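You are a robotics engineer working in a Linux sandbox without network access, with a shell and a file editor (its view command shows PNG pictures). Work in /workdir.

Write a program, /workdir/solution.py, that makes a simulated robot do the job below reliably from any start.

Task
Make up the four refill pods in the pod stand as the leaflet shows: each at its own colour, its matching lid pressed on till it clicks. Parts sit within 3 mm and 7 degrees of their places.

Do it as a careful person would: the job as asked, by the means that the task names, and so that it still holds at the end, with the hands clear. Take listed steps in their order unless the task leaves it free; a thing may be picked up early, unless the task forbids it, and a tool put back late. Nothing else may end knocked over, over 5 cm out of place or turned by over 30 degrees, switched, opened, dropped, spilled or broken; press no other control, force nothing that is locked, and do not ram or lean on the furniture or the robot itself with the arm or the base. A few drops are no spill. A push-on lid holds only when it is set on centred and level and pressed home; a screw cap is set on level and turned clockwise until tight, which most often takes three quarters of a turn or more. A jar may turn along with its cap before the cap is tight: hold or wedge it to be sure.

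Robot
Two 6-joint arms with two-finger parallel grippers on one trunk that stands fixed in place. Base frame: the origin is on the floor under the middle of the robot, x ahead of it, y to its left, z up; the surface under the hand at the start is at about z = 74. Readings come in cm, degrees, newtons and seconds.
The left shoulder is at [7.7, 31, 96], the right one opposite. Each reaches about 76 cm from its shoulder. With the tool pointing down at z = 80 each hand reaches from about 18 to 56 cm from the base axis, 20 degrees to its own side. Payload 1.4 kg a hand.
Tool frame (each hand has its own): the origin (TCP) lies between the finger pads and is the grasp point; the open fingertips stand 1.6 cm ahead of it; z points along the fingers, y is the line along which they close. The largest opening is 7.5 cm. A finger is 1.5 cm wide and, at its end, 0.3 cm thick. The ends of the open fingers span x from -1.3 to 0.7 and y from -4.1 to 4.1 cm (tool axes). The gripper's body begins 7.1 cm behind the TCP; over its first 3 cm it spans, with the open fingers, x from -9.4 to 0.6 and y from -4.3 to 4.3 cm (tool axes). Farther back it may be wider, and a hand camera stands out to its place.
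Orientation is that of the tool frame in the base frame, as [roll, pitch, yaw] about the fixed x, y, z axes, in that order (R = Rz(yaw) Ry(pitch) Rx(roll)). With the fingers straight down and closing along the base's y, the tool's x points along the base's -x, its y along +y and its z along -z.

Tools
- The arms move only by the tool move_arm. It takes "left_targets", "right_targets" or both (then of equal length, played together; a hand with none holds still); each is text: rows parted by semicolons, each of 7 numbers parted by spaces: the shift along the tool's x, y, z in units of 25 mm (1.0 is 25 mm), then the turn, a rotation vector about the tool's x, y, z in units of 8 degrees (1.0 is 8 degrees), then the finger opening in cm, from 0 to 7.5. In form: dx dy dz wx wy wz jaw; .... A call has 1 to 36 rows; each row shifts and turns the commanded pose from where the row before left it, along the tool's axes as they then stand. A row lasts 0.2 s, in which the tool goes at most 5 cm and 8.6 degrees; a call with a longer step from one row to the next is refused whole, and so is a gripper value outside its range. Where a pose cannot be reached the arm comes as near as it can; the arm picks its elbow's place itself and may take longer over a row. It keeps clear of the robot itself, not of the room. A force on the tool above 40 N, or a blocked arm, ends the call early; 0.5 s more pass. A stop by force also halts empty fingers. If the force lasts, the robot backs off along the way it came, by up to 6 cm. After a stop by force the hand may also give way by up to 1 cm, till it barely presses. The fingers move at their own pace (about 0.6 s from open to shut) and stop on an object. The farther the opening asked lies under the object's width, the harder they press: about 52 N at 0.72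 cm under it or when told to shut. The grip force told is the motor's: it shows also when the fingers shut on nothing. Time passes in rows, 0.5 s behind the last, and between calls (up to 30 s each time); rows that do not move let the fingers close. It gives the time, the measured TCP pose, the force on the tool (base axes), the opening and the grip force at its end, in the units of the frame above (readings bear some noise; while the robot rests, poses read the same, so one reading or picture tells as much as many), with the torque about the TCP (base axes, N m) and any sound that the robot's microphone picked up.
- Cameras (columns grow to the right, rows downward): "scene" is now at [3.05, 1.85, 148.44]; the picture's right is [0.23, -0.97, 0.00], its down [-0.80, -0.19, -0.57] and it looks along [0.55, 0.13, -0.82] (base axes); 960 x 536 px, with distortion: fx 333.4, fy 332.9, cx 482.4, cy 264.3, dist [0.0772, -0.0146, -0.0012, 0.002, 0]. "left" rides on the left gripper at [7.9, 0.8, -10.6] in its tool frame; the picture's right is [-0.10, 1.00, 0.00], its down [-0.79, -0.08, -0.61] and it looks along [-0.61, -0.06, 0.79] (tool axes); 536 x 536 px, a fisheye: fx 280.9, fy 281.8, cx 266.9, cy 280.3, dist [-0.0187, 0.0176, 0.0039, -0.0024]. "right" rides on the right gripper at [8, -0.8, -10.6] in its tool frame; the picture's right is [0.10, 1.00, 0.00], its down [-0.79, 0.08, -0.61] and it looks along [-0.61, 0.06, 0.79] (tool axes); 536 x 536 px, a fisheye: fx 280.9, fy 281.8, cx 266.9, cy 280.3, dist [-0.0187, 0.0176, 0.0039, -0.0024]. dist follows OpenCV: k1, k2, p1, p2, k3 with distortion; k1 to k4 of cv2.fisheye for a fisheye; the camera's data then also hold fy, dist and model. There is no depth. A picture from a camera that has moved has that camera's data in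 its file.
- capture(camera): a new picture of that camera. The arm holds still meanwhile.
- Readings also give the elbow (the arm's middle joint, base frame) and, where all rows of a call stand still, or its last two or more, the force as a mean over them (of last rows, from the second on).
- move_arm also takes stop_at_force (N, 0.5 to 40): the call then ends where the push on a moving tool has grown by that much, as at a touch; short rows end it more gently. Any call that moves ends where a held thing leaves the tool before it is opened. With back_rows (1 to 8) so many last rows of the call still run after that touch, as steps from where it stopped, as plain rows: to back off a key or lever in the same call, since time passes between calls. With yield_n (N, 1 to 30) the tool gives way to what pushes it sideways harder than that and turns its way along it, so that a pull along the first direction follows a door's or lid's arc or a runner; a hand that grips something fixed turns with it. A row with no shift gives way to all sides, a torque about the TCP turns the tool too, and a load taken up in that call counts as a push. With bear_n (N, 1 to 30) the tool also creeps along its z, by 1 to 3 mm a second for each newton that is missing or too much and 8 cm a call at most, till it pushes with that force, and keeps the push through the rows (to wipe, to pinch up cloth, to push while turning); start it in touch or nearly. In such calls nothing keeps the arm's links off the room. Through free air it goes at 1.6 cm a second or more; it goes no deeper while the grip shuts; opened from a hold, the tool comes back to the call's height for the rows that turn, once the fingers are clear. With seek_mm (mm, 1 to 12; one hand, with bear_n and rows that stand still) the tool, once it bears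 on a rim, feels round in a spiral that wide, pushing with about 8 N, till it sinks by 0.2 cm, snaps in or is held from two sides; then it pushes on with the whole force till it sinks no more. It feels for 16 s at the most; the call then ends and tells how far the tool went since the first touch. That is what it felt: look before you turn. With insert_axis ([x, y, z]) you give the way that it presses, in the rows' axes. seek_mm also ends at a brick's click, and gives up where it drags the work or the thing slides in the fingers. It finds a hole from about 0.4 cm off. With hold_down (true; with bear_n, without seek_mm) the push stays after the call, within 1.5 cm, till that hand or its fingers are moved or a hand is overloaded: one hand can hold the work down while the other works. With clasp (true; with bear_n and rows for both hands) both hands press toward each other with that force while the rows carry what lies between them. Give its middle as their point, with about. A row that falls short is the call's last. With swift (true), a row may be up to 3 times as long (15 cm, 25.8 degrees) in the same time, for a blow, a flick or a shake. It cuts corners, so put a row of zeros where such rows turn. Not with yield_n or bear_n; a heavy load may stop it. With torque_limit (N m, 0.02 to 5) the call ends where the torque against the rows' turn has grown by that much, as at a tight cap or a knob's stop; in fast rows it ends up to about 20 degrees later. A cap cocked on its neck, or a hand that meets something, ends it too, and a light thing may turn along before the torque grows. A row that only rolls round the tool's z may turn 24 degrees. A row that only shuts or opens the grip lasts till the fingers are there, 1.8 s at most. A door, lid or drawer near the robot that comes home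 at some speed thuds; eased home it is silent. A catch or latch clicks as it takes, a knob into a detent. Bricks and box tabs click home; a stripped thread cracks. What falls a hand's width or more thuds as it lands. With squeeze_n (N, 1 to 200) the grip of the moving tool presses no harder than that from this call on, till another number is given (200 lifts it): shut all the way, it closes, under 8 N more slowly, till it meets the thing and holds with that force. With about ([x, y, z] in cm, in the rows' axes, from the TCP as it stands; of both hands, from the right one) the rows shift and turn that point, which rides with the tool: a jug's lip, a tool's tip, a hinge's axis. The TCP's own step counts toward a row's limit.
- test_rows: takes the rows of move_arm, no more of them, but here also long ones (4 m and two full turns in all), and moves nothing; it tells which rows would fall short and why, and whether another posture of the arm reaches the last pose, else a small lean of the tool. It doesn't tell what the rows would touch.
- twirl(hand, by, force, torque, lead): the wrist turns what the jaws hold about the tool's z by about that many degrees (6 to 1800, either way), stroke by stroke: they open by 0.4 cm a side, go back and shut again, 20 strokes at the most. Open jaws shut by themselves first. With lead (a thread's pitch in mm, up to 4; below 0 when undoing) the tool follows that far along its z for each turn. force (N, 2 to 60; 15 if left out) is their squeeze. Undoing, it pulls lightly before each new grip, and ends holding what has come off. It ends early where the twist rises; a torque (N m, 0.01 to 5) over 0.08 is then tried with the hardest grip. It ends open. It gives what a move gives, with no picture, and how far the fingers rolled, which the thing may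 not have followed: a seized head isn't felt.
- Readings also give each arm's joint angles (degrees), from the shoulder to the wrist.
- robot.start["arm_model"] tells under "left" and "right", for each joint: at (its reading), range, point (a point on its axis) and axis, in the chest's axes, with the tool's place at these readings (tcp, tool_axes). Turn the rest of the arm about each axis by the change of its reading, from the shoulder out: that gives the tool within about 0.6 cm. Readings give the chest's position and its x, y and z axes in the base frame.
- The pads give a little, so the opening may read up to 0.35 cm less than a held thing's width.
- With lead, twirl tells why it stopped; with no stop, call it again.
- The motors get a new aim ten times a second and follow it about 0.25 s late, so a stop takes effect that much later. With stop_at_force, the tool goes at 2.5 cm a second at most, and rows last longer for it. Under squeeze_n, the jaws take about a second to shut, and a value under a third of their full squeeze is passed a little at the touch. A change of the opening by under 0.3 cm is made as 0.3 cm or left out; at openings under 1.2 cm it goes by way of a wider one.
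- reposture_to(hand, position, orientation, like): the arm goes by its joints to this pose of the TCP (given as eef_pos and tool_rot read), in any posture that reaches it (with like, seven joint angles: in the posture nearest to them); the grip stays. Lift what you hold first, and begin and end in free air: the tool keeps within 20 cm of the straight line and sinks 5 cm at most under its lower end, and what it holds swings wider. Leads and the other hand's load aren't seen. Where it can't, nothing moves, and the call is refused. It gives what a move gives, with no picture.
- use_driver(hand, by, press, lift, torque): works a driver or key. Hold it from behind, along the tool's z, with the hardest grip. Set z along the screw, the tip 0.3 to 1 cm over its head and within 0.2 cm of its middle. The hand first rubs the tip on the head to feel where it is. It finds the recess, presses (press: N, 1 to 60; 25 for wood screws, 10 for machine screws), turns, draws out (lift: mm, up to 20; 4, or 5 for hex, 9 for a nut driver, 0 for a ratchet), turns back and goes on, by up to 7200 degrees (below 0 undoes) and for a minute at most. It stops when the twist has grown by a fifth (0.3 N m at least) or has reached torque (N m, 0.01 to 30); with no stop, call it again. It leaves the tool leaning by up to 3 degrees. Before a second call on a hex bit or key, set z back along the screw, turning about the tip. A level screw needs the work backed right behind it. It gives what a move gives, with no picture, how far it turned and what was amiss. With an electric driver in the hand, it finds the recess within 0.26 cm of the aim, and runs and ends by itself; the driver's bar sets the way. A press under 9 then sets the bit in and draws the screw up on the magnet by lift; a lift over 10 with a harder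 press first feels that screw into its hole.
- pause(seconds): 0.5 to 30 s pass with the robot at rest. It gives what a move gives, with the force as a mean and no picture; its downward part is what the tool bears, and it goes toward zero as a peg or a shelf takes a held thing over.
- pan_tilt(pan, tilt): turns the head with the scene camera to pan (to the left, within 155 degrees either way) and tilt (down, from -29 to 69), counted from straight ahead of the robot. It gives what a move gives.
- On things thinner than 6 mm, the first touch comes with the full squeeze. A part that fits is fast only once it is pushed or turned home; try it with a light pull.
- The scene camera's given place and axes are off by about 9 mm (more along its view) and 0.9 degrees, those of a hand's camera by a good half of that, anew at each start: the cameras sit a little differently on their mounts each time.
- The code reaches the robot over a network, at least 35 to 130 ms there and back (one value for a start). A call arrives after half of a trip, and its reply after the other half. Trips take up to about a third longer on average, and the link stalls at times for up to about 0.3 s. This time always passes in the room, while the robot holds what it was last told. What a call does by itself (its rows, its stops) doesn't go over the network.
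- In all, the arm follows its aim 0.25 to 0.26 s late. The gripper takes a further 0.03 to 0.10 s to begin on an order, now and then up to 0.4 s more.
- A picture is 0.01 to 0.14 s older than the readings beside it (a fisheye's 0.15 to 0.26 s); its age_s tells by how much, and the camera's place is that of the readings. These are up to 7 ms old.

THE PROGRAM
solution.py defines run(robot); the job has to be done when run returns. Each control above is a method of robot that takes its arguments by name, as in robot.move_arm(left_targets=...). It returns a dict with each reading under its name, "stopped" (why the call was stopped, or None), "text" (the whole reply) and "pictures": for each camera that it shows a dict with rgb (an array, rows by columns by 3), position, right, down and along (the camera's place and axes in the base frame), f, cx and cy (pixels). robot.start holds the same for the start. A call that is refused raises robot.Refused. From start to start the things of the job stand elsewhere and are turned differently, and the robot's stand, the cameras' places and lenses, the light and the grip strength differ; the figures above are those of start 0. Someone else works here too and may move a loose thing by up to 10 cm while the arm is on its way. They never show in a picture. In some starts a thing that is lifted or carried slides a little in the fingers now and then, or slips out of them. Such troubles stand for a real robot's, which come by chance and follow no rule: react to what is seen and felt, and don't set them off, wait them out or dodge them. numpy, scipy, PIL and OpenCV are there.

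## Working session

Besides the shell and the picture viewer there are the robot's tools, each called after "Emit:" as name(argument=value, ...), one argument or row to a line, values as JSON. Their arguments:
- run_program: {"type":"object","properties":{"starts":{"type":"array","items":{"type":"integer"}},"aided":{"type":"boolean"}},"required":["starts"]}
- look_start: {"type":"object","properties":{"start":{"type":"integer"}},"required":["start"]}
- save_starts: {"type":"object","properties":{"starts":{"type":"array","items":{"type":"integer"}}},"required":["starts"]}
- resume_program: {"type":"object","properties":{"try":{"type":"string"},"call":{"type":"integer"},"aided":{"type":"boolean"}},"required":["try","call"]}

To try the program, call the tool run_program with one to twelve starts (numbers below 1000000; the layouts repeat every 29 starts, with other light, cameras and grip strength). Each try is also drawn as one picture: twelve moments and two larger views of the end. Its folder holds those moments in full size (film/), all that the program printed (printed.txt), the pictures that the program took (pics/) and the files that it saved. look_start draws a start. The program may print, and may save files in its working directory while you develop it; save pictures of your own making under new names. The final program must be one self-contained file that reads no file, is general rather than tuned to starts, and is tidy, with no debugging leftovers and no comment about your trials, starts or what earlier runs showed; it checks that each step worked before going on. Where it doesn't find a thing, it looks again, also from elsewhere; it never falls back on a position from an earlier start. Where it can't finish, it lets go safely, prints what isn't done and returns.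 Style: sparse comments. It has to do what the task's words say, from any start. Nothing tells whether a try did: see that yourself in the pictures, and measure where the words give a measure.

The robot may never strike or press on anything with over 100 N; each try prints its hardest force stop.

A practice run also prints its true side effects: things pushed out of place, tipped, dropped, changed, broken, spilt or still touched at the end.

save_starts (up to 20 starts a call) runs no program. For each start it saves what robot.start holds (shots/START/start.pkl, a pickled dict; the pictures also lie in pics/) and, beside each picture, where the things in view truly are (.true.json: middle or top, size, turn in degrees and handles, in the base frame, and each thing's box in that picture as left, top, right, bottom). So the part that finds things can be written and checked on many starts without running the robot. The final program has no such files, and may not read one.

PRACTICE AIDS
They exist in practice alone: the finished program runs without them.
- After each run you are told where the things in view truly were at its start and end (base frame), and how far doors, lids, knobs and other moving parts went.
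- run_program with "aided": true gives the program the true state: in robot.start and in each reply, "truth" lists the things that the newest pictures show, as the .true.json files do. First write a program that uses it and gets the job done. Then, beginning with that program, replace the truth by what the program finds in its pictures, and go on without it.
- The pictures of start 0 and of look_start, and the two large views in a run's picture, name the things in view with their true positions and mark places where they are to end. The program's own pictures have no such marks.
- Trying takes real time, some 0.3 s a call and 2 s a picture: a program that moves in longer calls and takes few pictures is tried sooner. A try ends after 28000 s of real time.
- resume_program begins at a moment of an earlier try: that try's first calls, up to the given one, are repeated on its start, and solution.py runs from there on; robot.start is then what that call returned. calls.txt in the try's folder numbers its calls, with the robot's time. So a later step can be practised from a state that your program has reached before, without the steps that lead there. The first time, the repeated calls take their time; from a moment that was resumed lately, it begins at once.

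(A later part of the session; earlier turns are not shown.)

```bash
cd /workdir; sed -n 420,730p src/c_job.py
```

```text
        self.loose.remove(part)
        if part.pos[2] > TABLE_Z + 0.2 and all(flat_distance(part.pos, depot) > 6 for depot in self.depots):
            self.shunned.append(part)

    def take_fallen(self, part):
        for arm in self.nearest_arms(part.pos):
            grasp = self.righting_plan(arm, part)
            if grasp:
                break
        else:
            raise Hopeless(f'the fallen {part} cannot be taken')
        self.use(arm)
        trace('plan', arm, part, 'up roll %d' % (grasp[2] / DEG), grasp[1::-1])
        arm.jaw = wide_opening(part)
        self.travel(arm, raised(grasp_pose(part, *grasp), 5.0))
        view = self.see_parts(arm, part.middle(), 12)
        view.rate(part, lattice(0.7, 0.1))
        trace('fallen', arm, view, [part])
        self.lost_at = tuple(part.middle()[:2])
        self.trying = part.middle(), grasp[0]
        self.grasp(arm, part, grasp_pose(part, *grasp), 5.0)

    def hover_over(self, part, lift):
        """Brings an empty hand over a part in its seat; returns the arm, and the pose that grasps the part."""
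        for arm in [self.active] + self.arms:
            plan = self.plan(arm, part, part)
            if plan:
                self.use(arm)
                pose = above(grasp_pose(part, plan[1], plan[0]), TIP_FLOOR_Z[part.kind])
                arm.jaw = WIDTH[part.kind] + RELEASE_PLAY[part.kind]
                self.travel(arm, raised(pose, lift))
                return arm, pose
        raise Trouble(f'the {part} is out of reach')

    def retake(self, colour):
        """Takes the last part of a pod out again; as it may lie any way, it counts as fallen."""
        self.count(colour, -1)
        part = self.seat(KINDS[self.counts[colour]], colour)
        self.lost_at = tuple(part.pos[:2])
        arm, pose = self.hover_over(part, 5.0)
        part.fallen = True
        self.grasp(arm, part, pose, 5.0)

    def check_landing(self, kind, colour):
        """A part that slipped out over a pod may have dropped into it, well or askew."""
        self.slipped = False
        pods = [other for other in (COLOURS if kind in ('basket', 'disc') else [colour])
                if self.counts[other] == KINDS.index(kind) and flat_distance(self.stand.hole(other), self.lost_at) < 8]
        for other in sorted(pods, key=lambda other: flat_distance(self.stand.hole(other), self.lost_at)):
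            arm, _ = self.hover_over(self.seat(kind, other), 6.0)
            self.count(other, 1)
            if self.check(arm, other):
                self.lost_at = None
                return
            if self.attempt(self.retake, other) == 0:
                return

    def grasp(self, arm, part, pose, lift):
        """Goes down on a part from lift above the pose, and shuts the fingers on it."""
        jaw = arm.jaw
        arm.move(raised(pose, lift - 1.5), raised(pose, 0.5), pace=1.0)
        if self.settle(arm, pose[0] + 0.5 * UP, 0.3, 0.5):
            arm.move((pose[0], None), pace=1.0)
        if not self.settle(arm, pose[0], 0.12):
            self.back_off(arm, f'the fingers did not get round the {part}')
        arm.grip(0.0, squeeze_n=SQUEEZE)
        trace('grip', arm)
        narrowest = 2 * min(PROFILE[part.kind])[0] - 0.35
        if arm.opening < narrowest if part.fallen else abs(arm.opening - WIDTH[part.kind] + 0.1) > 0.45:
            arm.grip(jaw)
            self.back_off(arm, f'the grasp of the {part} missed')
        self.trying = None
        arm.held = part.relative_to(*arm.pose())
        arm.held.seated = False
        arm.held.pos[1] -= arm.held.world(UP * TIP_HEIGHT[part.kind])[1]

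    def release(self, arm):
        part, arm.held = arm.held, None
        arm.grip(OPEN if part.fallen else WIDTH[part.kind] + RELEASE_PLAY[part.kind])
        arm.move((arm.pose()[0] + 3.7 * UP, None), pace=1.5)

    def set_down(self, arm):
        """Sets the held part down on a free spot of the table."""
        part = arm.held
        for _ in range(4):
            spot, yaw = self.best_spot(arm)
            self.shunned.append(spot)
            lookout = spot.pos + 11 * UP, tool(arm.bearing(spot.pos), 15 * DEG)
            self.travel(arm, lookout if part.fallen else self.carrying(arm, spot.pos + 5 * UP, yaw))
            view = self.look(arm)
            if not part.fallen:
                self.see_held(arm, view)
            trace('spot', arm, view, [view.held])
            if view.share('table', lattice(3.5, 0.25) + spot.pos) > 0.85:
                break
        else:
            raise Trouble('there is no free spot on the table')
        self.shunned.remove(spot)
        self.depots.append(spot.pos)
        pose = self.carrying(arm, spot.pos, yaw)
        if part.fallen:
            self.travel(arm, raised(pose, 4.0))
        self.move(arm, raised(pose, 0.8), pace=1.5)
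        self.move(arm, (pose[0] - 0.05 * UP, None), pace=0.5)
        trace('settle', arm, pose[0])
        self.release(arm)
        if part.fallen:
            self.lost_at = tuple(spot.pos[:2])
        else:
            self.loose.append(Part(part.kind, part.colour, spot.pos))

    def let_go(self, arm):
        """Puts the held part on a free spot or, failing that, gently on what is below it."""
        if arm.held:
            self.attempt(self.set_down, arm)
        if arm.held:
            pos, rot = arm.pose()
            self.lower(arm, pos, pos - UP * (arm.held.placed(pos, rot).top(-1) - TABLE_Z))
            self.release(arm)

    def insert(self, arm, colour):
        kind = arm.held.kind

        def at(z, beyond=0.0):
            place = self.seat(kind, colour).pos * [1, 1, 0] + UP * z + beyond * heading(grasp[1])
            return self.carrying(arm, place, grasp[1])

        hover = (ENTRY_Z[kind] + (1.5 if kind == 'lid' else 1.0), 0.0)
        grasp, planned_for, lookout, aside = None, None, hover, (ENTRY_Z[kind] + 4.0, 3.2)
        for _ in range(5):
            if grasp is None or flat_distance(planned_for, self.stand.hole(colour)) > 2.5:
                planned_for = self.stand.hole(colour)
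                grasp = self.best_yaw(arm, self.seat(kind, colour), self.held_tilt(arm))
                if grasp is None:
                    return self.set_down(arm)
            self.travel(arm, at(*lookout))
            view = self.see_stand(arm)
            if view is None:
                self.find_stand(arm)
                continue
            self.see_held(arm, view)
            if self.stand.seen < 45 and arm.reaches(*at(*aside)):  # the part hides too much of the stand
                lookout = aside
            distance, angle = apart(at(*lookout), arm.pose())
            if distance < 0.8 and angle < 3 * DEG:
                break
        else:
            raise Trouble(f'the {arm.held} could not be lined up')
        arm.clicked, self.trying = False, (planned_for, grasp[1])
        entry, down = at(ENTRY_Z[kind] + 0.25), above(at(SEAT_Z[kind]), TIP_FLOOR_Z[kind])
        self.move(arm, *[at(*hover)] * (lookout is aside), entry, pace=1.0)
        self.settle(arm, entry[0], 0.1 if kind == 'cup' else 0.06, 0.25)
        if not self.lower(arm, entry[0], down[0]):
            self.back_off(arm, f'the {arm.held} did not go in')
        if kind == 'lid':
            self.see_held(arm, self.look(arm))
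            if arm.held.placed(*arm.pose()).lean() > 6 * DEG:
                self.back_off(arm, f'the {arm.held} has caught on the rim')
        self.trying = None
        self.release(arm)
        self.count(colour, 1)
        if arm.clicked and kind == 'lid':
            self.closed.add(colour)
        elif not self.check(arm, colour):
            self.retake(colour)
            raise Trouble(f'the {kind} did not sit right')

    def check(self, arm, colour):
        """Whether the last part of a pod sits right, seen from here or else from higher up."""
        for _ in range(2):
            view = self.see_stand(arm)
            if view and self.sits(view, colour):
                return True
            pos, rot = arm.pose()
            arm.jaw = OPEN
            arm.move((pos + 3 * UP + 2 * rot[:, 1] - 2 * heading(arm.bearing(pos)), rot))
        return False

    def press(self, colour):
        """Presses a lid with the shut fingertips until it clicks."""
        lid = self.seat('lid', colour)
        arm = self.active
        if flat_distance(arm.pose()[0], lid.pos) > 1.5:
            arm, _ = self.hover_over(lid, 3.7)
            if not self.check(arm, colour):
                self.retake(colour)
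                raise Trouble('the lid did not sit right')
            lid = self.seat('lid', colour)
        rot = arm.pose()[1]
        touch = lid.world(UP * lid.height) - rot @ TIP
        arm.clicked = False
        arm.grip(0.0)
        arm.move((touch + 0.7 * UP, None), pace=1.0)
        self.settle(arm, touch + 0.7 * UP, 0.25, 0.5)
        step, depth = arm.pose()[0][2] - touch[2] + 0.5, 0.0
        while not arm.clicked and max(arm.load(), arm.force[2] - 3) < 30 and depth < 4.5:
            stopped = arm.move((arm.pose()[0] - step * UP, None), pace=0.3)['stopped']
            step, depth = 0.4 if arm.load() < 22 else 0.2, depth + step
            trace('settle', arm, touch)
            if stopped:
                break
        arm.move((arm.pose()[0] + (depth + 2.0) * UP, None), pace=1.5)
        if not arm.clicked:
            self.vain_presses[colour] += 1
            if self.vain_presses[colour] == 2:
                self.retake(colour)
            raise Trouble('the lid did not click')
        self.closed.add(colour)

    def fetch(self, kind, colour):
        """Takes a part for a pod; where no arm can bring it there alone, it goes to a spot between the arms."""
        parts = self.find(kind, colour)
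        if not parts:
            raise Hopeless(f'no {kind} is to be seen')
        trace('checkpoint', None, self)
        if parts[0].fallen:
            return self.take_fallen(parts[0])
        seat = self.seat(kind, colour)
        arms, steepest = self.nearest_arms(seat.pos), 45 * DEG
        least = self.plan(arms[0], seat, seat)
        if least is None:
            raise Trouble('the pod is out of reach')
        if kind in ('disc', 'lid'):
            steepest = max(21 * DEG, least[0] + 5 * DEG)
        for arm in arms:
            for part in sorted(parts, key=lambda part: -flat_distance(part.pos, arm.points[0])):
                plan = self.plan(arm, part, seat, steepest)
                if plan:
                    trace('plan', arm, part, colour, plan)
                    return self.take(arm, part, *plan)
        part = min(parts, key=lambda part: flat_distance(part.pos, seat.pos))
        arm = self.nearest_arms(part.pos)[0]
        for spot in self.free_spots(kind, self.arms)[:8]:
            plan = self.plan(arm, part, spot)
            if plan:
                trace('plan', arm, part, spot.pos, plan)
                self.take(arm, part, *plan)
                return self.set_down(arm)
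        raise Trouble(f'the {part} is out of reach')

    # The job

    def done(self, kind, colour):
        return colour in self.closed if kind == 'lid' else self.counts[colour] > KINDS.index(kind)

    def attempt(self, action, *args):
        """Runs an action and returns the weight of its trouble, if any."""
        try:
            action(*args)
        except Exception as trouble:
            print(f'Trouble: {trouble}')
            trace('trouble', None, trouble)
            self.balks += [self.trying] * bool(self.trying)
            self.trying = None
            return getattr(trouble, 'weight', 2)
        return 0

    def advance(self, kind, colour):
        arm = self.active
        if self.counts[colour] == len(KINDS):
            self.press(colour)
        elif self.slipped:
            self.check_landing(kind, colour)
        elif not arm.held:
            self.fetch(kind, colour)
        elif arm.held.fallen:
            self.set_down(arm)
        else:
            self.insert(arm, colour)

    def complete(self, kind, colour):
        """Does one step of the leaflet for one pod, trying afresh after each trouble."""
        troubles = 0
        for _ in range(20):
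            if self.done(kind, colour) or troubles >= Hopeless.weight:
                break
            troubles += self.attempt(self.advance, kind, colour)
        self.let_go(self.active)

    def work(self):
        if not self.stand:
            self.find_stand(self.arms[0])
        tried = set()
        for kind in 2 * KINDS:  # a step that has failed gets further turns, once others have cleared the table
            for colour in 2 * sorted(COLOURS, key=lambda c: -flat_distance(self.stand.hole(c), self.arms[0].points[0])):
                state = kind, colour, sum(self.counts.values()) + len(self.closed)
                if self.counts[colour] >= KINDS.index(kind) and state not in tried:
                    tried.add(state)
                    self.attempt(self.complete, kind, colour)

    def finish(self):
        self.attempt(self.let_go, self.active)
        self.attempt(self.park, self.active)
        for colour in COLOURS:
            undone = ', '.join(kind for kind in KINDS if not self.done(kind, colour))
            print(f'{colour} pod: ' + (f'not done: {undone}' if undone else 'made up, lid clicked'))


def run(robot):
    job = Job(robot)
    job.attempt(job.work)
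    job.finish()
```

```bash
cd /workdir; cat src/b_arm.py; cat src/y_drops.py; cat mk.sh mkclean.py
```

```text
def tool(yaw, tilt):
    """Fingers down, leaning by tilt toward the heading yaw; the camera is on the near side."""
    return turn(UP * yaw) @ turn([0, np.pi - tilt, 0])


def camera_axes(picture):
    return Rotation.from_matrix(np.array([picture['right'], picture['down'], picture['along']]).T).as_matrix()


def wall_y(picture):
    """Where the table ends at the wall on its right, as the scene camera shows it."""
    points = lattice(46, 1.0) + [42, -30, TABLE_Z]
    points = points[np.abs(points[:, 0] - 42) < 20]
    lens = np.array([[picture['f'], 0, picture['cx']], [0, picture['fy'], picture['cy']], [0, 0, 1]])
    uv = cv2.projectPoints((points - picture['position']) @ camera_axes(picture), np.zeros(3), np.zeros(3),
                           lens, np.array(picture['dist']))[0].reshape(-1, 93, 2)
    rgb = cv2.remap(cv2.blur(picture['rgb'], (3, 3)), uv.astype(np.float32), None, cv2.INTER_LINEAR) + 1.0
    alike = np.log(rgb / np.median(rgb[:14, 46:], (0, 1))).std(2) < 0.035
    table = cv2.morphologyEx(alike.astype(np.uint8), cv2.MORPH_OPEN, np.ones((4, 4)))
    return points[table.ravel() > 0, 1].min(initial=-40.0)


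class Arm:
    """Moves a hand in true coordinates. The errors of its readings are learnt from its pictures."""
    JOINTS = [0, 1, 3, 4, 5, 6]

    def __init__(self, robot, side, right_bound):
        self.robot, self.side, self.right_bound = robot, side, right_bound
        model = robot.start['arm_model'][side]
        chest, axes = np.array(robot.start['chest position']), np.array(robot.start['chest axes'])
        self.at = np.array(model['at'])[self.JOINTS] * DEG
        self.limits = np.array(model['range'])[self.JOINTS].T * DEG
        self.points = np.array(model['point'])[self.JOINTS] @ axes + chest
        self.axes = unit(np.array(model['axis'])[self.JOINTS] @ axes)
        self.tip = model['tcp'] @ axes + chest, Rotation.from_matrix((model['tool_axes'] @ axes).T).as_matrix()
        # Joint offsets, sag of three joints, shift of the base, turn of the camera's mount.
        self.errors = np.zeros(15)
        self.errors_cov = np.diag(np.r_[np.array([1.5, 1.5, 1.5, 3, 3, 3, 0.5, 0.5, 0.5]) * DEG,
                                        [0.7] * 3, [0.4 * DEG] * 3] ** 2)
        self.rest = np.zeros(3), np.eye(3)
        self.jaw, self.held, self.clicked, self.idle = OPEN, None, False, 0.0
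        self.note(robot.start)
        picture = robot.start['pictures'][side]
        self.given_lens = (picture['position'] - self.read_pos) @ self.read_rot, self.read_rot.T @ camera_axes(picture)
        self.lens, self.lens_fits, self.tone = self.given_lens, [], None
        self.find_lens(picture)

    def note(self, reply):
        self.read_pos = np.array(reply[self.side + '_eef_pos'])
        self.read_rot = Rotation.from_euler('xyz', reply[self.side + '_tool_rot'], degrees=True).as_matrix()
        self.q = np.array(reply[self.side + '_joint angles'])[self.JOINTS] * DEG
        self.opening = reply[self.side + '_grip_width']
        self.force = np.array(reply[self.side + '_wrist_force'])
        self.clicked |= any('snap' in line or 'click' in line for line in reply.get('text', '').splitlines() if 'heard' in line)

    def load(self):
        """How much harder the hand is pushed up than it was in free air, at its last look."""
        return self.force[2] - self.idle

    def find_lens(self, picture):
        """Finds how the camera sits on the hand from the outline of the open fingers."""
        fingers = Fingers(self.read_pos, self.read_rot, self.opening)
        view = View(picture, self.given_lens, fingers, np.eye(6), self.tone)
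        view.slide(fingers, lattice(1.44, 0.12, 3))
        view.fit([fingers], (4, 3, 2, 1.5, 1.5), camera=False)
        self.tone = view.tone
        if fingers.match > 0.72:
            self.lens_fits.append(np.r_[fingers.local(view.pos), turn_of(fingers.rot.T @ self.read_rot)])
            mean = np.median(self.lens_fits, 0)
            self.lens = mean[:3], turn(mean[3:]) @ self.given_lens[1]

    def forward(self, q):
        """The hand's pose at these joint angles, its Jacobian, and where the joints are."""
        rot, shift, points, axes = np.eye(3), np.zeros(3), [], []
        for point, axis, angle in zip(self.points, self.axes, q - self.at):
            points.append(rot @ point + shift)
            axes.append(rot @ axis)
            rot = rot @ turn(axis * angle)
            shift = points[-1] - rot @ point
        pos, points = rot @ self.tip[0] + shift, np.array(points)
        return pos, rot @ self.tip[1], np.hstack([np.cross(axes, pos - points), axes]).T, points

    def inverse(self, pos, rot, margin=0.0):
        """Joint angles for a read pose, and whether they reach it that far inside their limits."""
        q, weight = self.at, np.array([1, 1, 1, 20, 20, 20])
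        for _ in range(25):
            now_pos, now_rot, jac, _ = self.forward(q)
            miss = weight * np.r_[pos - now_pos, turn_of(rot @ now_rot.T)]
            if np.linalg.norm(miss) < 0.05:
                return q, True
            jac = jac * weight[:, None]
            step = np.linalg.solve(jac.T @ jac + 0.3 * np.eye(6), jac.T @ miss)
            q = np.clip(q + step * min(1, 0.5 / np.abs(step).max()), self.limits[0] + margin, self.limits[1] - margin)
        return q, False

    def deviation(self, q):
        """Shift and turn from the read to the true pose, and how they depend on the errors."""
        pos, rot, jac, _ = self.forward(q)
        lever = jac[2, 1:4] / 30
        true_pos, true_rot, *_ = self.forward(q + self.errors[:6] + np.r_[0, self.errors[6:9] * lever, 0, 0])
        return (true_pos - pos + self.errors[9:12] + self.rest[0],
                self.rest[1] @ true_rot @ turn(self.errors[12:]) @ rot.T,
                np.hstack([jac, jac[:, 1:4] * lever, block_diag(np.eye(3), rot)]))

    def pose(self):
        shift, spin, _ = self.deviation(self.q)
        return self.read_pos + shift, spin @ self.read_rot

    def as_read(self, pos, rot, rounds=2):
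        shift, spin, _ = self.deviation(self.q)
        for _ in range(rounds):
            shift, spin, _ = self.deviation(self.inverse(pos - shift, spin.T @ rot)[0])
        return pos - shift, spin.T @ rot

    def bearing(self, pos):
        return np.arctan2(pos[1] - self.points[0, 1], pos[0] - self.points[0, 0])

    def reaches(self, pos, rot):
        """Whether the arm gets to a pose with some room to spare, clear of the trunk and of what is on its right."""
        farther = pos + 1.3 * heading(self.bearing(pos))
        q, ok = self.inverse(*self.as_read(farther, rot, 1), margin=5 * DEG)
        _, _, jac, joints = self.forward(q)
        camera = pos + rot @ self.lens[0]
        stretched = np.linalg.svd(jac[:3, :3], compute_uv=False)[-1] < 2.0
        cramped = flat_distance(joints[4], joints[0]) < 26 or min(np.hypot(*camera[:2]), *np.hypot(*joints[3:, :2].T)) < 21.5
        return ok and not stretched and not cramped and min(joints[3:, 1].min() - 6.5, camera[1] - 4.0) > self.right_bound

    def can_work_at(self, pose):
        return self.reaches(pose[0] + UP * max(3.0, 85.0 - pose[0][2]), pose[1]) and self.reaches(*pose)

    def swivel(self, start, goal):
        """Poses on the line between two, turned as when all joints go evenly, which keeps those within their range."""
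        angles = np.linspace(*[self.inverse(*self.as_read(*pose))[0] for pose in (start, goal)], 7)
        return [(pos, self.deviation(q)[1] @ self.forward(q)[1]) for pos, q in zip(np.linspace(start[0], goal[0], 7), angles)]

    def send(self, rows, **options):
        text = ';'.join(' '.join(f'{value:.5f}' for value in (*row, self.jaw)) for row in rows)
        reply = self.robot.move_arm(**{self.side + '_targets': text}, **options)
        self.note(reply)
        return reply

    def move(self, *poses, pace=3.0, **options):
        """Goes in straight lines through true poses, by pace cm a row; no rotation given, none is made."""
        rows, last_pos, last_rot = [], self.read_pos, self.read_rot
        for pos, rot in poses:
            pos, rot = (pos - self.deviation(self.q)[0], last_rot) if rot is None else self.as_read(pos, rot)
            shift, spin = (pos - last_pos) @ last_rot, turn_of(last_rot.T @ rot)
            count = int(max(np.linalg.norm(shift) / pace, np.linalg.norm(spin) / (7 * DEG))) + 1
            rows += [np.r_[shift @ turn(spin * k / count) / 2.5, spin / (8 * DEG)] / count for k in range(count)]
            last_pos, last_rot = pos, rot
        rows.append(np.zeros(6))
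        for first in range(0, len(rows), 36):
            reply = self.send(rows[first:first + 36], **options)
            if reply['stopped']:
                break
        return reply

    def offset_aim(self, pos):
        """Where to aim a small correction: the shoulder sticks in it, so a stretched arm goes too far out and up."""
        out = heading(self.bearing(pos))
        stretch = np.clip(flat_distance(pos, self.points[0]) / 20 - 1.6, 0, 1)
        return pos - np.clip((pos - self.pose()[0]) @ out, -0.3, 0.3) * stretch / (1 + 0.6 * stretch) * (0.6 * out + 0.9 * UP)

    def grip(self, jaw, **options):
        self.jaw = jaw
        return self.send([np.zeros(6)] * 2, **options)

    def look(self):
        self.note(self.robot.pause(seconds=0.5))
        picture = self.robot.capture(camera=self.side)['pictures'][self.side]
        self.read_rot = camera_axes(picture) @ self.given_lens[1].T
        self.read_pos = picture['position'] - self.read_rot @ self.given_lens[0]
        if len(self.lens_fits) < 5 and self.opening > OPEN - 0.1:
            self.find_lens(picture)
        self.rest, self.idle = (np.zeros(3), np.eye(3)), self.force[2]
        basis = self.deviation(self.q)[2]
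        cov = basis @ self.errors_cov @ basis.T + np.diag([0.06] * 3 + [0.2 * DEG] * 3) ** 2
        view = View(picture, self.lens, Fingers(*self.pose(), self.opening), cov, self.tone)
        self.tone = view.tone
        return view

    def learn(self, view):
        """Takes over the pose that a fitted view has found for the hand."""
        gain = self.errors_cov @ self.deviation(self.q)[2].T @ np.linalg.inv(view.cov)
        self.errors = self.errors + gain @ view.moved
        self.errors_cov = self.errors_cov - gain @ (view.cov - view.moved_cov) @ gain.T
        pos, rot = self.pose()
        self.rest = view.world(view.pivot) - pos, view.rot @ self.lens[1].T @ rot.T


def let_fall(job, arm, rng):
    pos, rot = arm.pose()
    h = rng.uniform(5.0, 8.0)
    way = heading(rng.uniform(0, 2 * np.pi)) * rng.uniform(0, 1.5)
    up = np.r_[UP * h / 3 @ arm.read_rot / 2.5, 0, 0, 0]
    side = np.r_[way @ arm.read_rot / 2.5, rng.normal(0, 0.4, 3)]
    w = arm.opening + 0.6
    rows = [(*up, 0)] * 3 + [(*(side * [1, 1, 1, 0.5, 0.5, 0.5]), 0)] * 2 + [(*(side * [1, 1, 1, 0.5, 0.5, 0.5]), w)] * 2 + [(0,) * 6 + (w,)] * 2
    arm.note(arm.robot.move_arm(**{arm.side + '_targets': ';'.join(' '.join('%.4f' % v for v in row) for row in rows)}))
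    arm.grip(0.0)


def _drops(self):
    rng = np.random.default_rng(int(self.arms[0].read_pos[0] * 1000))
    self.find_stand(self.arms[0])
    for kinds in (('cup', 'basket'), ('lid', 'disc')):
        self.find(kinds[0], 'red')
        for part in [p for p in self.loose if p.kind in kinds]:
            try:
                part = next((p for p in self.loose if str(p) == str(part) and flat_distance(p.pos, part.pos) < 2), None)
                arm = part and self.nearest_arms(part.pos)[0]
                plan = part and self.plan(arm, part, part)
                if not plan:
                    continue
                self.take(arm, part, *plan)
                let_fall(self, arm, rng)
                arm.held, arm.jaw = None, OPEN
                place = part.pos[:2]
                log('#%d' % REC.n, 'DROP', str(part), part.pos)
                self.see_parts(arm, self.survey(arm, *place), 20)
            except Trouble as t:
                log('TROUBLE', t)
        arm = self.active
        x, y = (46, 50) if kinds[0] == 'cup' else (46, -19)
        for dx, dy in ((-6, 0), (0, 9), (0, -9), (6, 0)):
            self.survey(arm, x + dx, y + dy)
            self.see_parts(arm, np.array([x, y, 0]), 20)
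    self.park(self.active)


if MODE == 'drops':
    Job.work = _drops


if MODE.startswith('slips'):
    _grasp, _send, _release = Job.grasp, Arm.send, Job.release
    SLIP = {'rng': None, 'left': 4, 'in': None}

    def _grasp_hook(self, arm, part, pose, lift):
        _grasp(self, arm, part, pose, lift)
        SLIP['rng'] = rng = SLIP['rng'] or np.random.default_rng(int(abs(pose[0][0]) * 1000) + int(MODE[5:] or 0))
        SLIP['in'] = None
        if SLIP['left'] and not part.fallen and rng.random() < 0.24:
            SLIP['in'] = int(rng.integers(3, 9) if rng.random() < 0.55 else rng.integers(9, 24))

    def _send_hook(self, rows, **options):
        k = SLIP['in']
        if k is None or not self.held or len(rows) < 6:
            return _send(self, rows, **options)
        k = min(k, len(rows) - 2)
        SLIP['in'], SLIP['left'] = None, SLIP['left'] - 1
        w = self.opening + 0.6
        text = ';'.join(' '.join('%.5f' % v for v in (*row, self.jaw if i < k else w)) for i, row in enumerate(rows[:k + 2]))
        self.note(self.robot.move_arm(**{self.side + '_targets': text}))
        log('#%d' % REC.n, 'HARNESS DROP', str(self.held), 'row', k, 'of', len(rows), self.pose()[0])
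        reply = dict(self.grip(0.0))
        reply['stopped'] = 'the held thing left the tool'
        return reply

    def _release_hook(self, arm):
        SLIP['in'] = None
        _release(self, arm)

    Job.grasp, Arm.send, Job.release = _grasp_hook, _send_hook, _release_hook
#!/bin/sh
# [MODE=drops] mk.sh [checkpoint] : dev build
cat src/a_vision.py src/b_arm.py src/c_job.py src/z_dev.py > solution.py
echo "MODE = '$MODE'" >> solution.py
cat src/y_drops.py >> solution.py
[ -n "$1" ] && echo "RESUME = '/workdir/$1'" >> solution.py
exit 0
import re
s=''.join(open('src/'+f).read() for f in ('a_vision.py','b_arm.py','c_job.py'))
s=re.sub(r'^ *trace\(.*\n','',s,flags=re.M)
old="""        if not self.stand:
            self.find_stand(self.arms[0])
"""
assert old in s
s=s.replace(old,"        self.find_stand(self.arms[0])\n")
assert 'trace' not in s
compile(s,'solution.py','exec')
open('solution.py','w').write(s)
print(len(s.splitlines()),'lines; longest',max(map(len,s.splitlines())))
```

```bash
cd /workdir; sed -n 1,370p src/a_vision.py
```

```text
"""Makes up four refill pods in their stand: cups, then baskets, then discs, then lids.

The hand cameras are matched against edge models of the stand, the parts and the fingers.
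That gives the place of each part and also calibrates the arms, whose readings are some degrees off.
Lengths are in cm, in the base frame unless a name says otherwise.
"""
from copy import copy
from itertools import product

import cv2
import numpy as np
from scipy.linalg import block_diag
from scipy.ndimage import map_coordinates, uniform_filter1d
from scipy.spatial.transform import Rotation

UP = np.array([0.0, 0.0, 1.0])
DEG = np.pi / 180
TABLE_Z = 74.0
TRAY_Z = TABLE_Z + 0.4
TABLE_AREA = np.array([[22.0, -48.0], [66.0, 72.0]])
LEAFLET_X = 61.0  # beyond this, a part on white ground is a drawing
TABLE_RGB = np.array([0.917, 1.098, 0.984])
OPEN = 7.5
COLOURS = ('red', 'yellow', 'green', 'blue')
KINDS = ('cup', 'basket', 'disc', 'lid')
TINT = {'red': (0.82, -0.41, -0.41), 'yellow': (0.41, 0.41, -0.82), 'green': (-0.47, 0.75, -0.47),
        'blue': (-0.71, 0.0, 0.71), None: (0.0, 0.0, 1.0)}
BRIGHT = np.full(3, 0.58)
ANY_EDGE = 0.45  # weight of an edge of any colour beside that of the expected one

# Outlines of the round parts as (radius, height) from the foot up.
PROFILE = {
    'cup': [(1.70, 0.0), (2.08, 2.48), (2.51, 2.50), (2.53, 2.80), (2.30, 2.82), (2.17, 3.48)],
    'basket': [(1.40, 0.0), (1.85, 3.80)],
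    'disc': [(1.55, 0.02), (1.55, 0.20), (0.57, 0.21), (0.57, 1.15)],
    'lid': [(2.505, 0.0), (2.51, 2.15), (2.33, 2.345)],
    'ring': [(2.565, 2.0), (2.565, 3.6)],
}
MOUTH = {'cup': (1.955, 3.5), 'basket': (1.71, 3.79), 'ring': (2.165, 3.61)}
DOTS = (1.12, 0.108, 0.21)  # a disc's twelve holes: radius of their ring, their own, height
LYING = {'cup': 73 * DEG, 'basket': 83 * DEG, 'disc': 136 * DEG, 'lid': 90 * DEG}  # lean of a part on its side
LEAST_SCORE = {'cup': 9.0, 'basket': 3.5, 'disc': 3.5, 'lid': 9.0}  # for a fallen part to count as seen
DIMPLE = 0.51  # radius of the dent in a lid's top
SEAT_Z = {'cup': 76.03, 'basket': 76.32, 'disc': 79.48, 'lid': 78.88}
HOLE_X = 7.8 * np.array([-1.5, -0.5, 0.5, 1.5])
PLATE = (15.93, 3.93, 1.93)  # half length, half width, height
LABEL = (2.52, -3.72, -2.79, 2.05)  # half length, from y, to y, height

# Outline of a finger in tool axes, y counted from its pad.
FINGER = np.array([[-4.93, 0.17, -3.5], [-0.77, 0.0, 1.6], [0.58, 0.0, 1.6], [0.58, 0.275, 1.6],
                   [0.66, 0.70, -1.18], [0.77, 1.55, -3.5], [0.9, 2.6, -6.2], [-7.0, 0.2, -6.2]])


def unit(v):
    return v / (np.linalg.norm(v, axis=-1, keepdims=True) + 1e-12)


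def turn(rotvec):
    return cv2.Rodrigues(np.array(rotvec, float))[0]


def turn_of(matrix):
    return Rotation.from_matrix(matrix).as_rotvec()


def heading(angle):
    return np.stack([np.cos(angle), np.sin(angle), np.zeros_like(angle)], -1)


def flat_distance(a, b):
    return float(np.hypot(a[0] - b[0], a[1] - b[1]))


def on_table(points):
    return ((points[..., :2] > TABLE_AREA[0]) & (points[..., :2] < TABLE_AREA[1])).all(-1)


def lattice(span, cell, dims=2):
    steps = np.arange(-round(span / cell), round(span / cell) + 1) * cell
    return np.stack(np.meshgrid(steps, steps, steps if dims == 3 else [0.0], indexing='ij'), -1).reshape(-1, 3)


def hits(profile, eye, points, reach):
    """Whether the rays from eye, out to reach times the way to each point, meet a round body."""
    d = points - eye
    dz = np.where(np.abs(d[:, 2]) < 1e-9, 1e-9, d[:, 2])
    out = np.zeros(len(points), bool)
    for (r0, z0), (r1, z1) in zip(profile, profile[1:]):
        t0, t1 = (z0 - eye[2]) / dz, (z1 - eye[2]) / dz
        lo, hi = np.maximum(np.minimum(t0, t1), 0), np.minimum(np.maximum(t0, t1), reach)
        slope = (r1 - r0) / (z1 - z0)
        r = r0 + slope * (eye[2] - z0)
        a = d[:, 0] ** 2 + d[:, 1] ** 2 - (slope * dz) ** 2
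        b = d[:, :2] @ eye[:2] - r * slope * dz
        c = eye[:2] @ eye[:2] - r * r
        for t in (lo, hi, np.clip(-b / np.maximum(a, 1e-9), lo, hi)):
            out |= (lo < hi) & ((a * t + 2 * b) * t + c < 0)
    return out


def edge_rows(points, tangents, outward, channel, tag):
    """Edge samples: point, tangent, outward direction, the colour that falls outward, a tag."""
    n = len(points)
    return np.hstack([points] + [np.broadcast_to(v, (n, 3)) for v in (tangents, outward, channel)]
                     + [np.full((n, 1), tag)])


def circle_rows(radius, z, channel, tag, angles=None):
    if angles is None:
        count = int(14 + 16 * radius)
        angles = (np.arange(count) + 0.5) * 2 * np.pi / count
    out = heading(angles)
    return edge_rows(out * np.reshape(radius, (-1, 1)) + UP * np.reshape(z, (-1, 1)),
                     np.cross(UP, out), out, channel, tag)


def line_rows(a, b, outward, channel, tag, spacing=0.6):
    a, b = np.array(a, float), np.array(b, float)
    count = max(2, int(np.linalg.norm(b - a) / spacing))
    share = (np.arange(count) + 1) / (count + 1)
    return edge_rows(a + share[:, None] * (b - a), unit(b - a), outward, channel, tag)


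def edge_normals(rows, eye):
    normal = unit(np.cross(rows[:, 3:6], rows[:, :3] - eye))
    return normal * np.sign((normal * rows[:, 6:9]).sum(1))[:, None]


def silhouette_rows(profile, eye, channel):
    rows = [circle_rows(r, z, channel, k) for k, (r, z) in enumerate(profile)]
    for k, ((r0, z0), (r1, z1)) in enumerate(zip(profile, profile[1:])):
        share = np.arange(0.15, z1 - z0 - 0.1, 0.25) / (z1 - z0)
        cos = (r0 + (r1 - r0) * (eye[2] - z0) / (z1 - z0)) / (np.hypot(*eye[:2]) + 1e-9)
        if abs(cos) < 0.95 and len(share):
            for side in (-1, 1):
                angles = np.full(len(share), np.arctan2(eye[1], eye[0]) + side * np.arccos(cos))
                rows.append(circle_rows(r0 + share * (r1 - r0), z0 + share * (z1 - z0), channel, 10 + k, angles))
    rows = np.vstack(rows)
    return rows[~hits(profile, eye, rows[:, :3] + 0.012 * edge_normals(rows, eye), 9.0)]


class Body:
    """Something with a pose whose edges can be looked for; slack is the doubt in that pose."""

    def __init__(self, pos, rot=None):
        self.pos = np.array(pos, float)
        self.rot = np.eye(3) if rot is None else rot
        self.slack = np.array([2.0, 2.0, 0.02, 0.05 * DEG, 0.05 * DEG, 10 * DEG])
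        self.pivot = np.zeros(3)
        self.moved = np.zeros(6)
        self.match = 0.0
        self.seen = 0

    def local(self, points):
        return (points - self.pos) @ self.rot

    def world(self, points):
        return np.asarray(points) @ self.rot.T + self.pos

    def shift(self, step):
        centre, rot = self.world(self.pivot), turn(step[3:])
        self.pos = centre + rot @ (self.pos - centre) + step[:3]
        self.rot = rot @ self.rot
        self.moved = self.moved + step

    def edges(self, eye):
        rows = self.local_edges(self.local(eye))
        rows[:, :9] = (rows[:, :9].reshape(-1, 3) @ self.rot.T).reshape(-1, 9)
        rows[:, :3] += self.pos
        return rows


class Part(Body):
    def __init__(self, kind, colour, pos, rot=None, seated=False, filled=False, fallen=False):
        super().__init__(pos, rot)
        self.kind, self.colour = kind, colour if kind in ('cup', 'lid') else None
        self.radius, self.height = np.max(PROFILE[kind], 0)
        self.pivot = UP * (self.height if kind in MOUTH else self.height / 2)
        self.seated, self.filled, self.fallen = seated, filled, fallen

    def top(self, sign=1):
        """The height of the highest point, or with sign -1 of the lowest."""
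        heights = np.array(PROFILE[self.kind]) @ [np.sin(self.lean()), sign * np.cos(self.lean())]
        return self.pos[2] + sign * heights.max()

    def middle(self):
        return self.world(UP * self.height / 2)

    def lean(self):
        return np.arccos(np.clip(self.rot[2, 2], -1, 1))

    def base(self):
        """The place on which the part rests."""
        return np.r_[self.middle()[:2], self.top(-1)]

    def placed(self, pos, rot):
        """A copy, taken from the frame with this pose into the one that holds that frame."""
        return Part(self.kind, self.colour, pos + rot @ self.pos, rot @ self.rot, self.seated, self.filled, self.fallen)

    def relative_to(self, pos, rot):
        return self.placed(-pos @ rot, rot.T)

    def gap(self, points):
        x = self.local(points)
        return np.maximum(np.hypot(x[:, 0], x[:, 1]) - self.radius, np.abs(x[:, 2] - self.height / 2) - self.height / 2)

    def doubt(self, across, height, lean):
        self.slack = np.array([across, across, height, lean, lean, 3 * DEG * (self.kind == 'disc')]) + 1e-4
        return self

    def __str__(self):
        return f'{self.colour} {self.kind}' if self.colour else self.kind

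    def local_edges(self, eye):
        rows, near = [np.zeros((0, 13))], np.arctan2(eye[1], eye[0])
        if self.colour or self.fallen or self.kind == 'disc' and not self.seated:
            outline = silhouette_rows(PROFILE[self.kind], eye, TINT[self.colour])
            # On the near side a seated part meets its own colour, or its mirror image in the ring.
            rows.append(outline[(outline[:, 6:9] @ heading(near) < 0.45) | (not self.seated)])
        if eye[2] < -1 and self.fallen:
            foot = circle_rows(*PROFILE[self.kind][0], -BRIGHT if self.kind == 'lid' else BRIGHT, 26)
            rows.append(foot[hits(PROFILE[self.kind], eye, foot[:, :3] + 0.012 * edge_normals(foot, eye), 9.0)])
        if eye[2] < self.height + 1:
            return np.vstack(rows)
        if self.kind in MOUTH and not (self.filled and self.kind == 'cup'):
            mouth = circle_rows(*MOUTH[self.kind], -BRIGHT, 20)
            rows.append(mouth[(mouth[:, 6:9] @ heading(near) < 0.45) | (not self.filled)])
        if self.kind == 'basket' and self.seated:
            rows.append(circle_rows(1.88, self.height, BRIGHT, 21))
        if self.kind == 'lid':
            rows.append(circle_rows(*PROFILE['lid'][1], BRIGHT, 24, near + np.linspace(-1, 1, 15)))
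            rows.append(circle_rows(DIMPLE, self.height, -BRIGHT, 25, near + np.pi + np.linspace(-1.3, 1.3, 9)))
        if self.kind == 'disc':
            ring, radius, z = DOTS
            dot = circle_rows(radius, z, -BRIGHT, 22, near + np.arange(4) * np.pi / 2)
            dots = np.vstack([dot + np.r_[ring * heading(k * np.pi / 6), np.zeros(10)] for k in range(12)])
            rows.append(dots[~hits(PROFILE['disc'], eye, dots[:, :3] + 0.05 * UP, 1.0)])
            if self.seated:
                rows.append(circle_rows(0.59, self.height, BRIGHT, 23))
        return np.vstack(rows)

    def skin(self, eye):
        """Patches of the hull that face the eye: points, areas as seen, which mirror the ceiling, which span the top."""
        hull, out = [(0.0, 0.0), *PROFILE[self.kind], (0.0, self.height)], heading(np.arange(20) * np.pi / 10)
        patches = []
        for (r0, z0), (r1, z1) in zip(hull, hull[1:]):
            count = int(np.hypot(r1 - r0, z1 - z0) / 0.5) + 1
            for r, z in np.linspace((r0, z0), (r1, z1), 2 * count + 1)[1::2]:
                patches.append(np.c_[out * r + UP * z, (out * (z1 - z0) - UP * (r1 - r0)) * r * np.pi / 10 / count])
        patches = np.vstack(patches)
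        points, normals = self.world(patches[:, :3]), patches[:, 3:] @ self.rot.T
        back = unit(eye - points)
        area = (normals * back).sum(1)
        upward = 2 * area * normals[:, 2] / (normals ** 2).sum(1) - back[:, 2] > 0.15
        return [values[area > 0] for values in (points, area, upward, patches[:, 2] > self.height - 1e-3)]

    def hides(self, eye, points):
        eye, points = self.local(eye), self.local(points)
        hidden = hits(PROFILE[self.kind], eye, points, 1.0)
        if self.kind in MOUTH:
            radius, z = MOUTH[self.kind]
            crossing = eye + (points - eye) * ((eye[2] - z) / np.maximum(eye[2] - points[:, 2:], 1e-6))
            hidden &= (np.maximum(np.hypot(*crossing.T[:2]), np.hypot(*points.T[:2])) > radius) | (points[:, 2] < 0)
        return hidden


def resting(kind, colour, place, lean, angle):
    """A part that rests on a place, leaning toward the heading angle."""
    part = Part(kind, colour, [0, 0, 0], turn(lean * heading(angle + np.pi / 2)), fallen=True)
    part.pos = place - part.base()
    return part


def rests(kind):
    """The leans and headings in which a part may come to rest, alone or against something."""
    return [(lean, angle) for lean, count in ((0, 1), (50 * DEG, 12), (LYING[kind], 24), (155 * DEG, 8), (np.pi, 1))
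            for angle in np.arange(count) * 2 * np.pi / count]


class Stand(Body):
    """The stand with so many parts in each colour's pod; pods holds those parts in the stand's frame."""
    kind = 'stand'

    def __init__(self, xy, yaw, counts):
        super().__init__([xy[0], xy[1], TABLE_Z], turn(UP * yaw))
        self.counts, self.pods = dict(counts), {}
        for colour, x in zip(COLOURS, HOLE_X):
            self.pods[colour] = [Part(kind, colour, [x, 0, SEAT_Z[kind] - TABLE_Z], seated=True, filled=k + 1 < counts[colour])
                                 for k, kind in enumerate(KINDS[:counts[colour]])]

    def yaw(self):
        return np.arctan2(self.rot[1, 0], self.rot[0, 0])

    def hole(self, colour):
        return self.world([HOLE_X[COLOURS.index(colour)], 0, PLATE[2]])

    def label(self, colour):
        half, y0, y1, z = LABEL
        return self.world(np.linspace([-0.9 * half, 0, 0], [0.9 * half, 0, 0], 9) + [HOLE_X[COLOURS.index(colour)], (y0 + y1) / 2, z])

    def contents(self):
        return [part for parts in self.pods.values() for part in parts]

    def top(self):
        return self.pos[2] + max([MOUTH['ring'][1]] + [part.top() for part in self.contents()])

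    def without(self, *colours):
        other = copy(self)
        other.pods = {colour: [] if colour in colours else parts for colour, parts in self.pods.items()}
        return other

    def landmarks(self):
        """The seated parts that show where each pod is: its lid, or else its cup and basket."""
        return [part for parts in self.pods.values() for part in parts[3:] or parts[:2]]

    def gap(self, points):
        x = self.local(points)
        plate = np.max(np.c_[np.abs(x[:, :2]), x[:, 2]] - PLATE, 1)
        radius, top = PROFILE['ring'][1]
        rings = np.maximum(np.hypot(np.abs(x[:, :1] - HOLE_X).min(1), x[:, 1]) - radius, x[:, 2] - top)
        return np.min([plate, rings] + [part.gap(x) for part in self.contents()], 0)

    def covers(self, points, margin):
        return (np.abs(self.local(points)[..., :2]) < np.array(PLATE[:2]) + margin).all(-1)

    def local_edges(self, eye):
        x, y, top = PLATE
        corners = np.array([[-x, -y, 0], [x, -y, 0], [x, y, 0], [-x, y, 0]])
        rows = []
        for k in range(4):
            a, b = corners[k], corners[(k + 1) % 4]
            out = np.cross(unit(b - a), UP)
            if (eye - a) @ out < -1:
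                rows.append(line_rows(a + top * UP, b + top * UP, out, -BRIGHT, 40))
        half, y0, y1, z = LABEL
        for colour, x in zip(COLOURS, HOLE_X):
            corners = np.array([[x - half, y0, z], [x + half, y0, z], [x + half, y1, z], [x - half, y1, z]])
            for k in range(4):
                a, b = corners[k], corners[(k + 1) % 4]
                rows.append(line_rows(a, b, np.cross(unit(b - a), UP), TINT[colour], 30, 0.22 if k % 2 else 0.4))
            if not self.counts[colour]:
                inner = circle_rows(*MOUTH['ring'], -BRIGHT, 20)
                inner = inner[inner[:, 6:9] @ (eye - [x, 0, 0]) > -0.1 * (eye[2] - 3)]
                rows.append(np.vstack([inner, circle_rows(*PROFILE['ring'][1], BRIGHT, 21)]) + np.eye(13)[0] * x)
        rows = np.vstack(rows + [part.edges(eye) for part in self.landmarks()])
        return rows[~self.local_hides(eye, rows[:, :3] + 0.03 * UP)]

    def local_hides(self, eye, points):
        return np.any([hits(PROFILE['ring'], eye - [x, 0, 0], points - [x, 0, 0], 1.0) for x in HOLE_X]
                      + [part.hides(eye, points) for part in self.contents() if part.kind != 'disc'], 0)

    def hides(self, eye, points):
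        return self.local_hides(self.local(eye), self.local(points))


class Fingers(Body):
    kind = 'fingers'

    def __init__(self, tcp, tool, opening):
        super().__init__(tcp, tool)
        self.opening = opening
        self.slack = np.r_[[0.5] * 3, [0.4 * DEG] * 3]

    def outline(self, side):
        return (FINGER + [0, self.opening / 2, 0]) * [1, side, 1]

    def local_edges(self, eye):
        rows = []
        for side in (-1, 1):
            v = self.outline(side)
```

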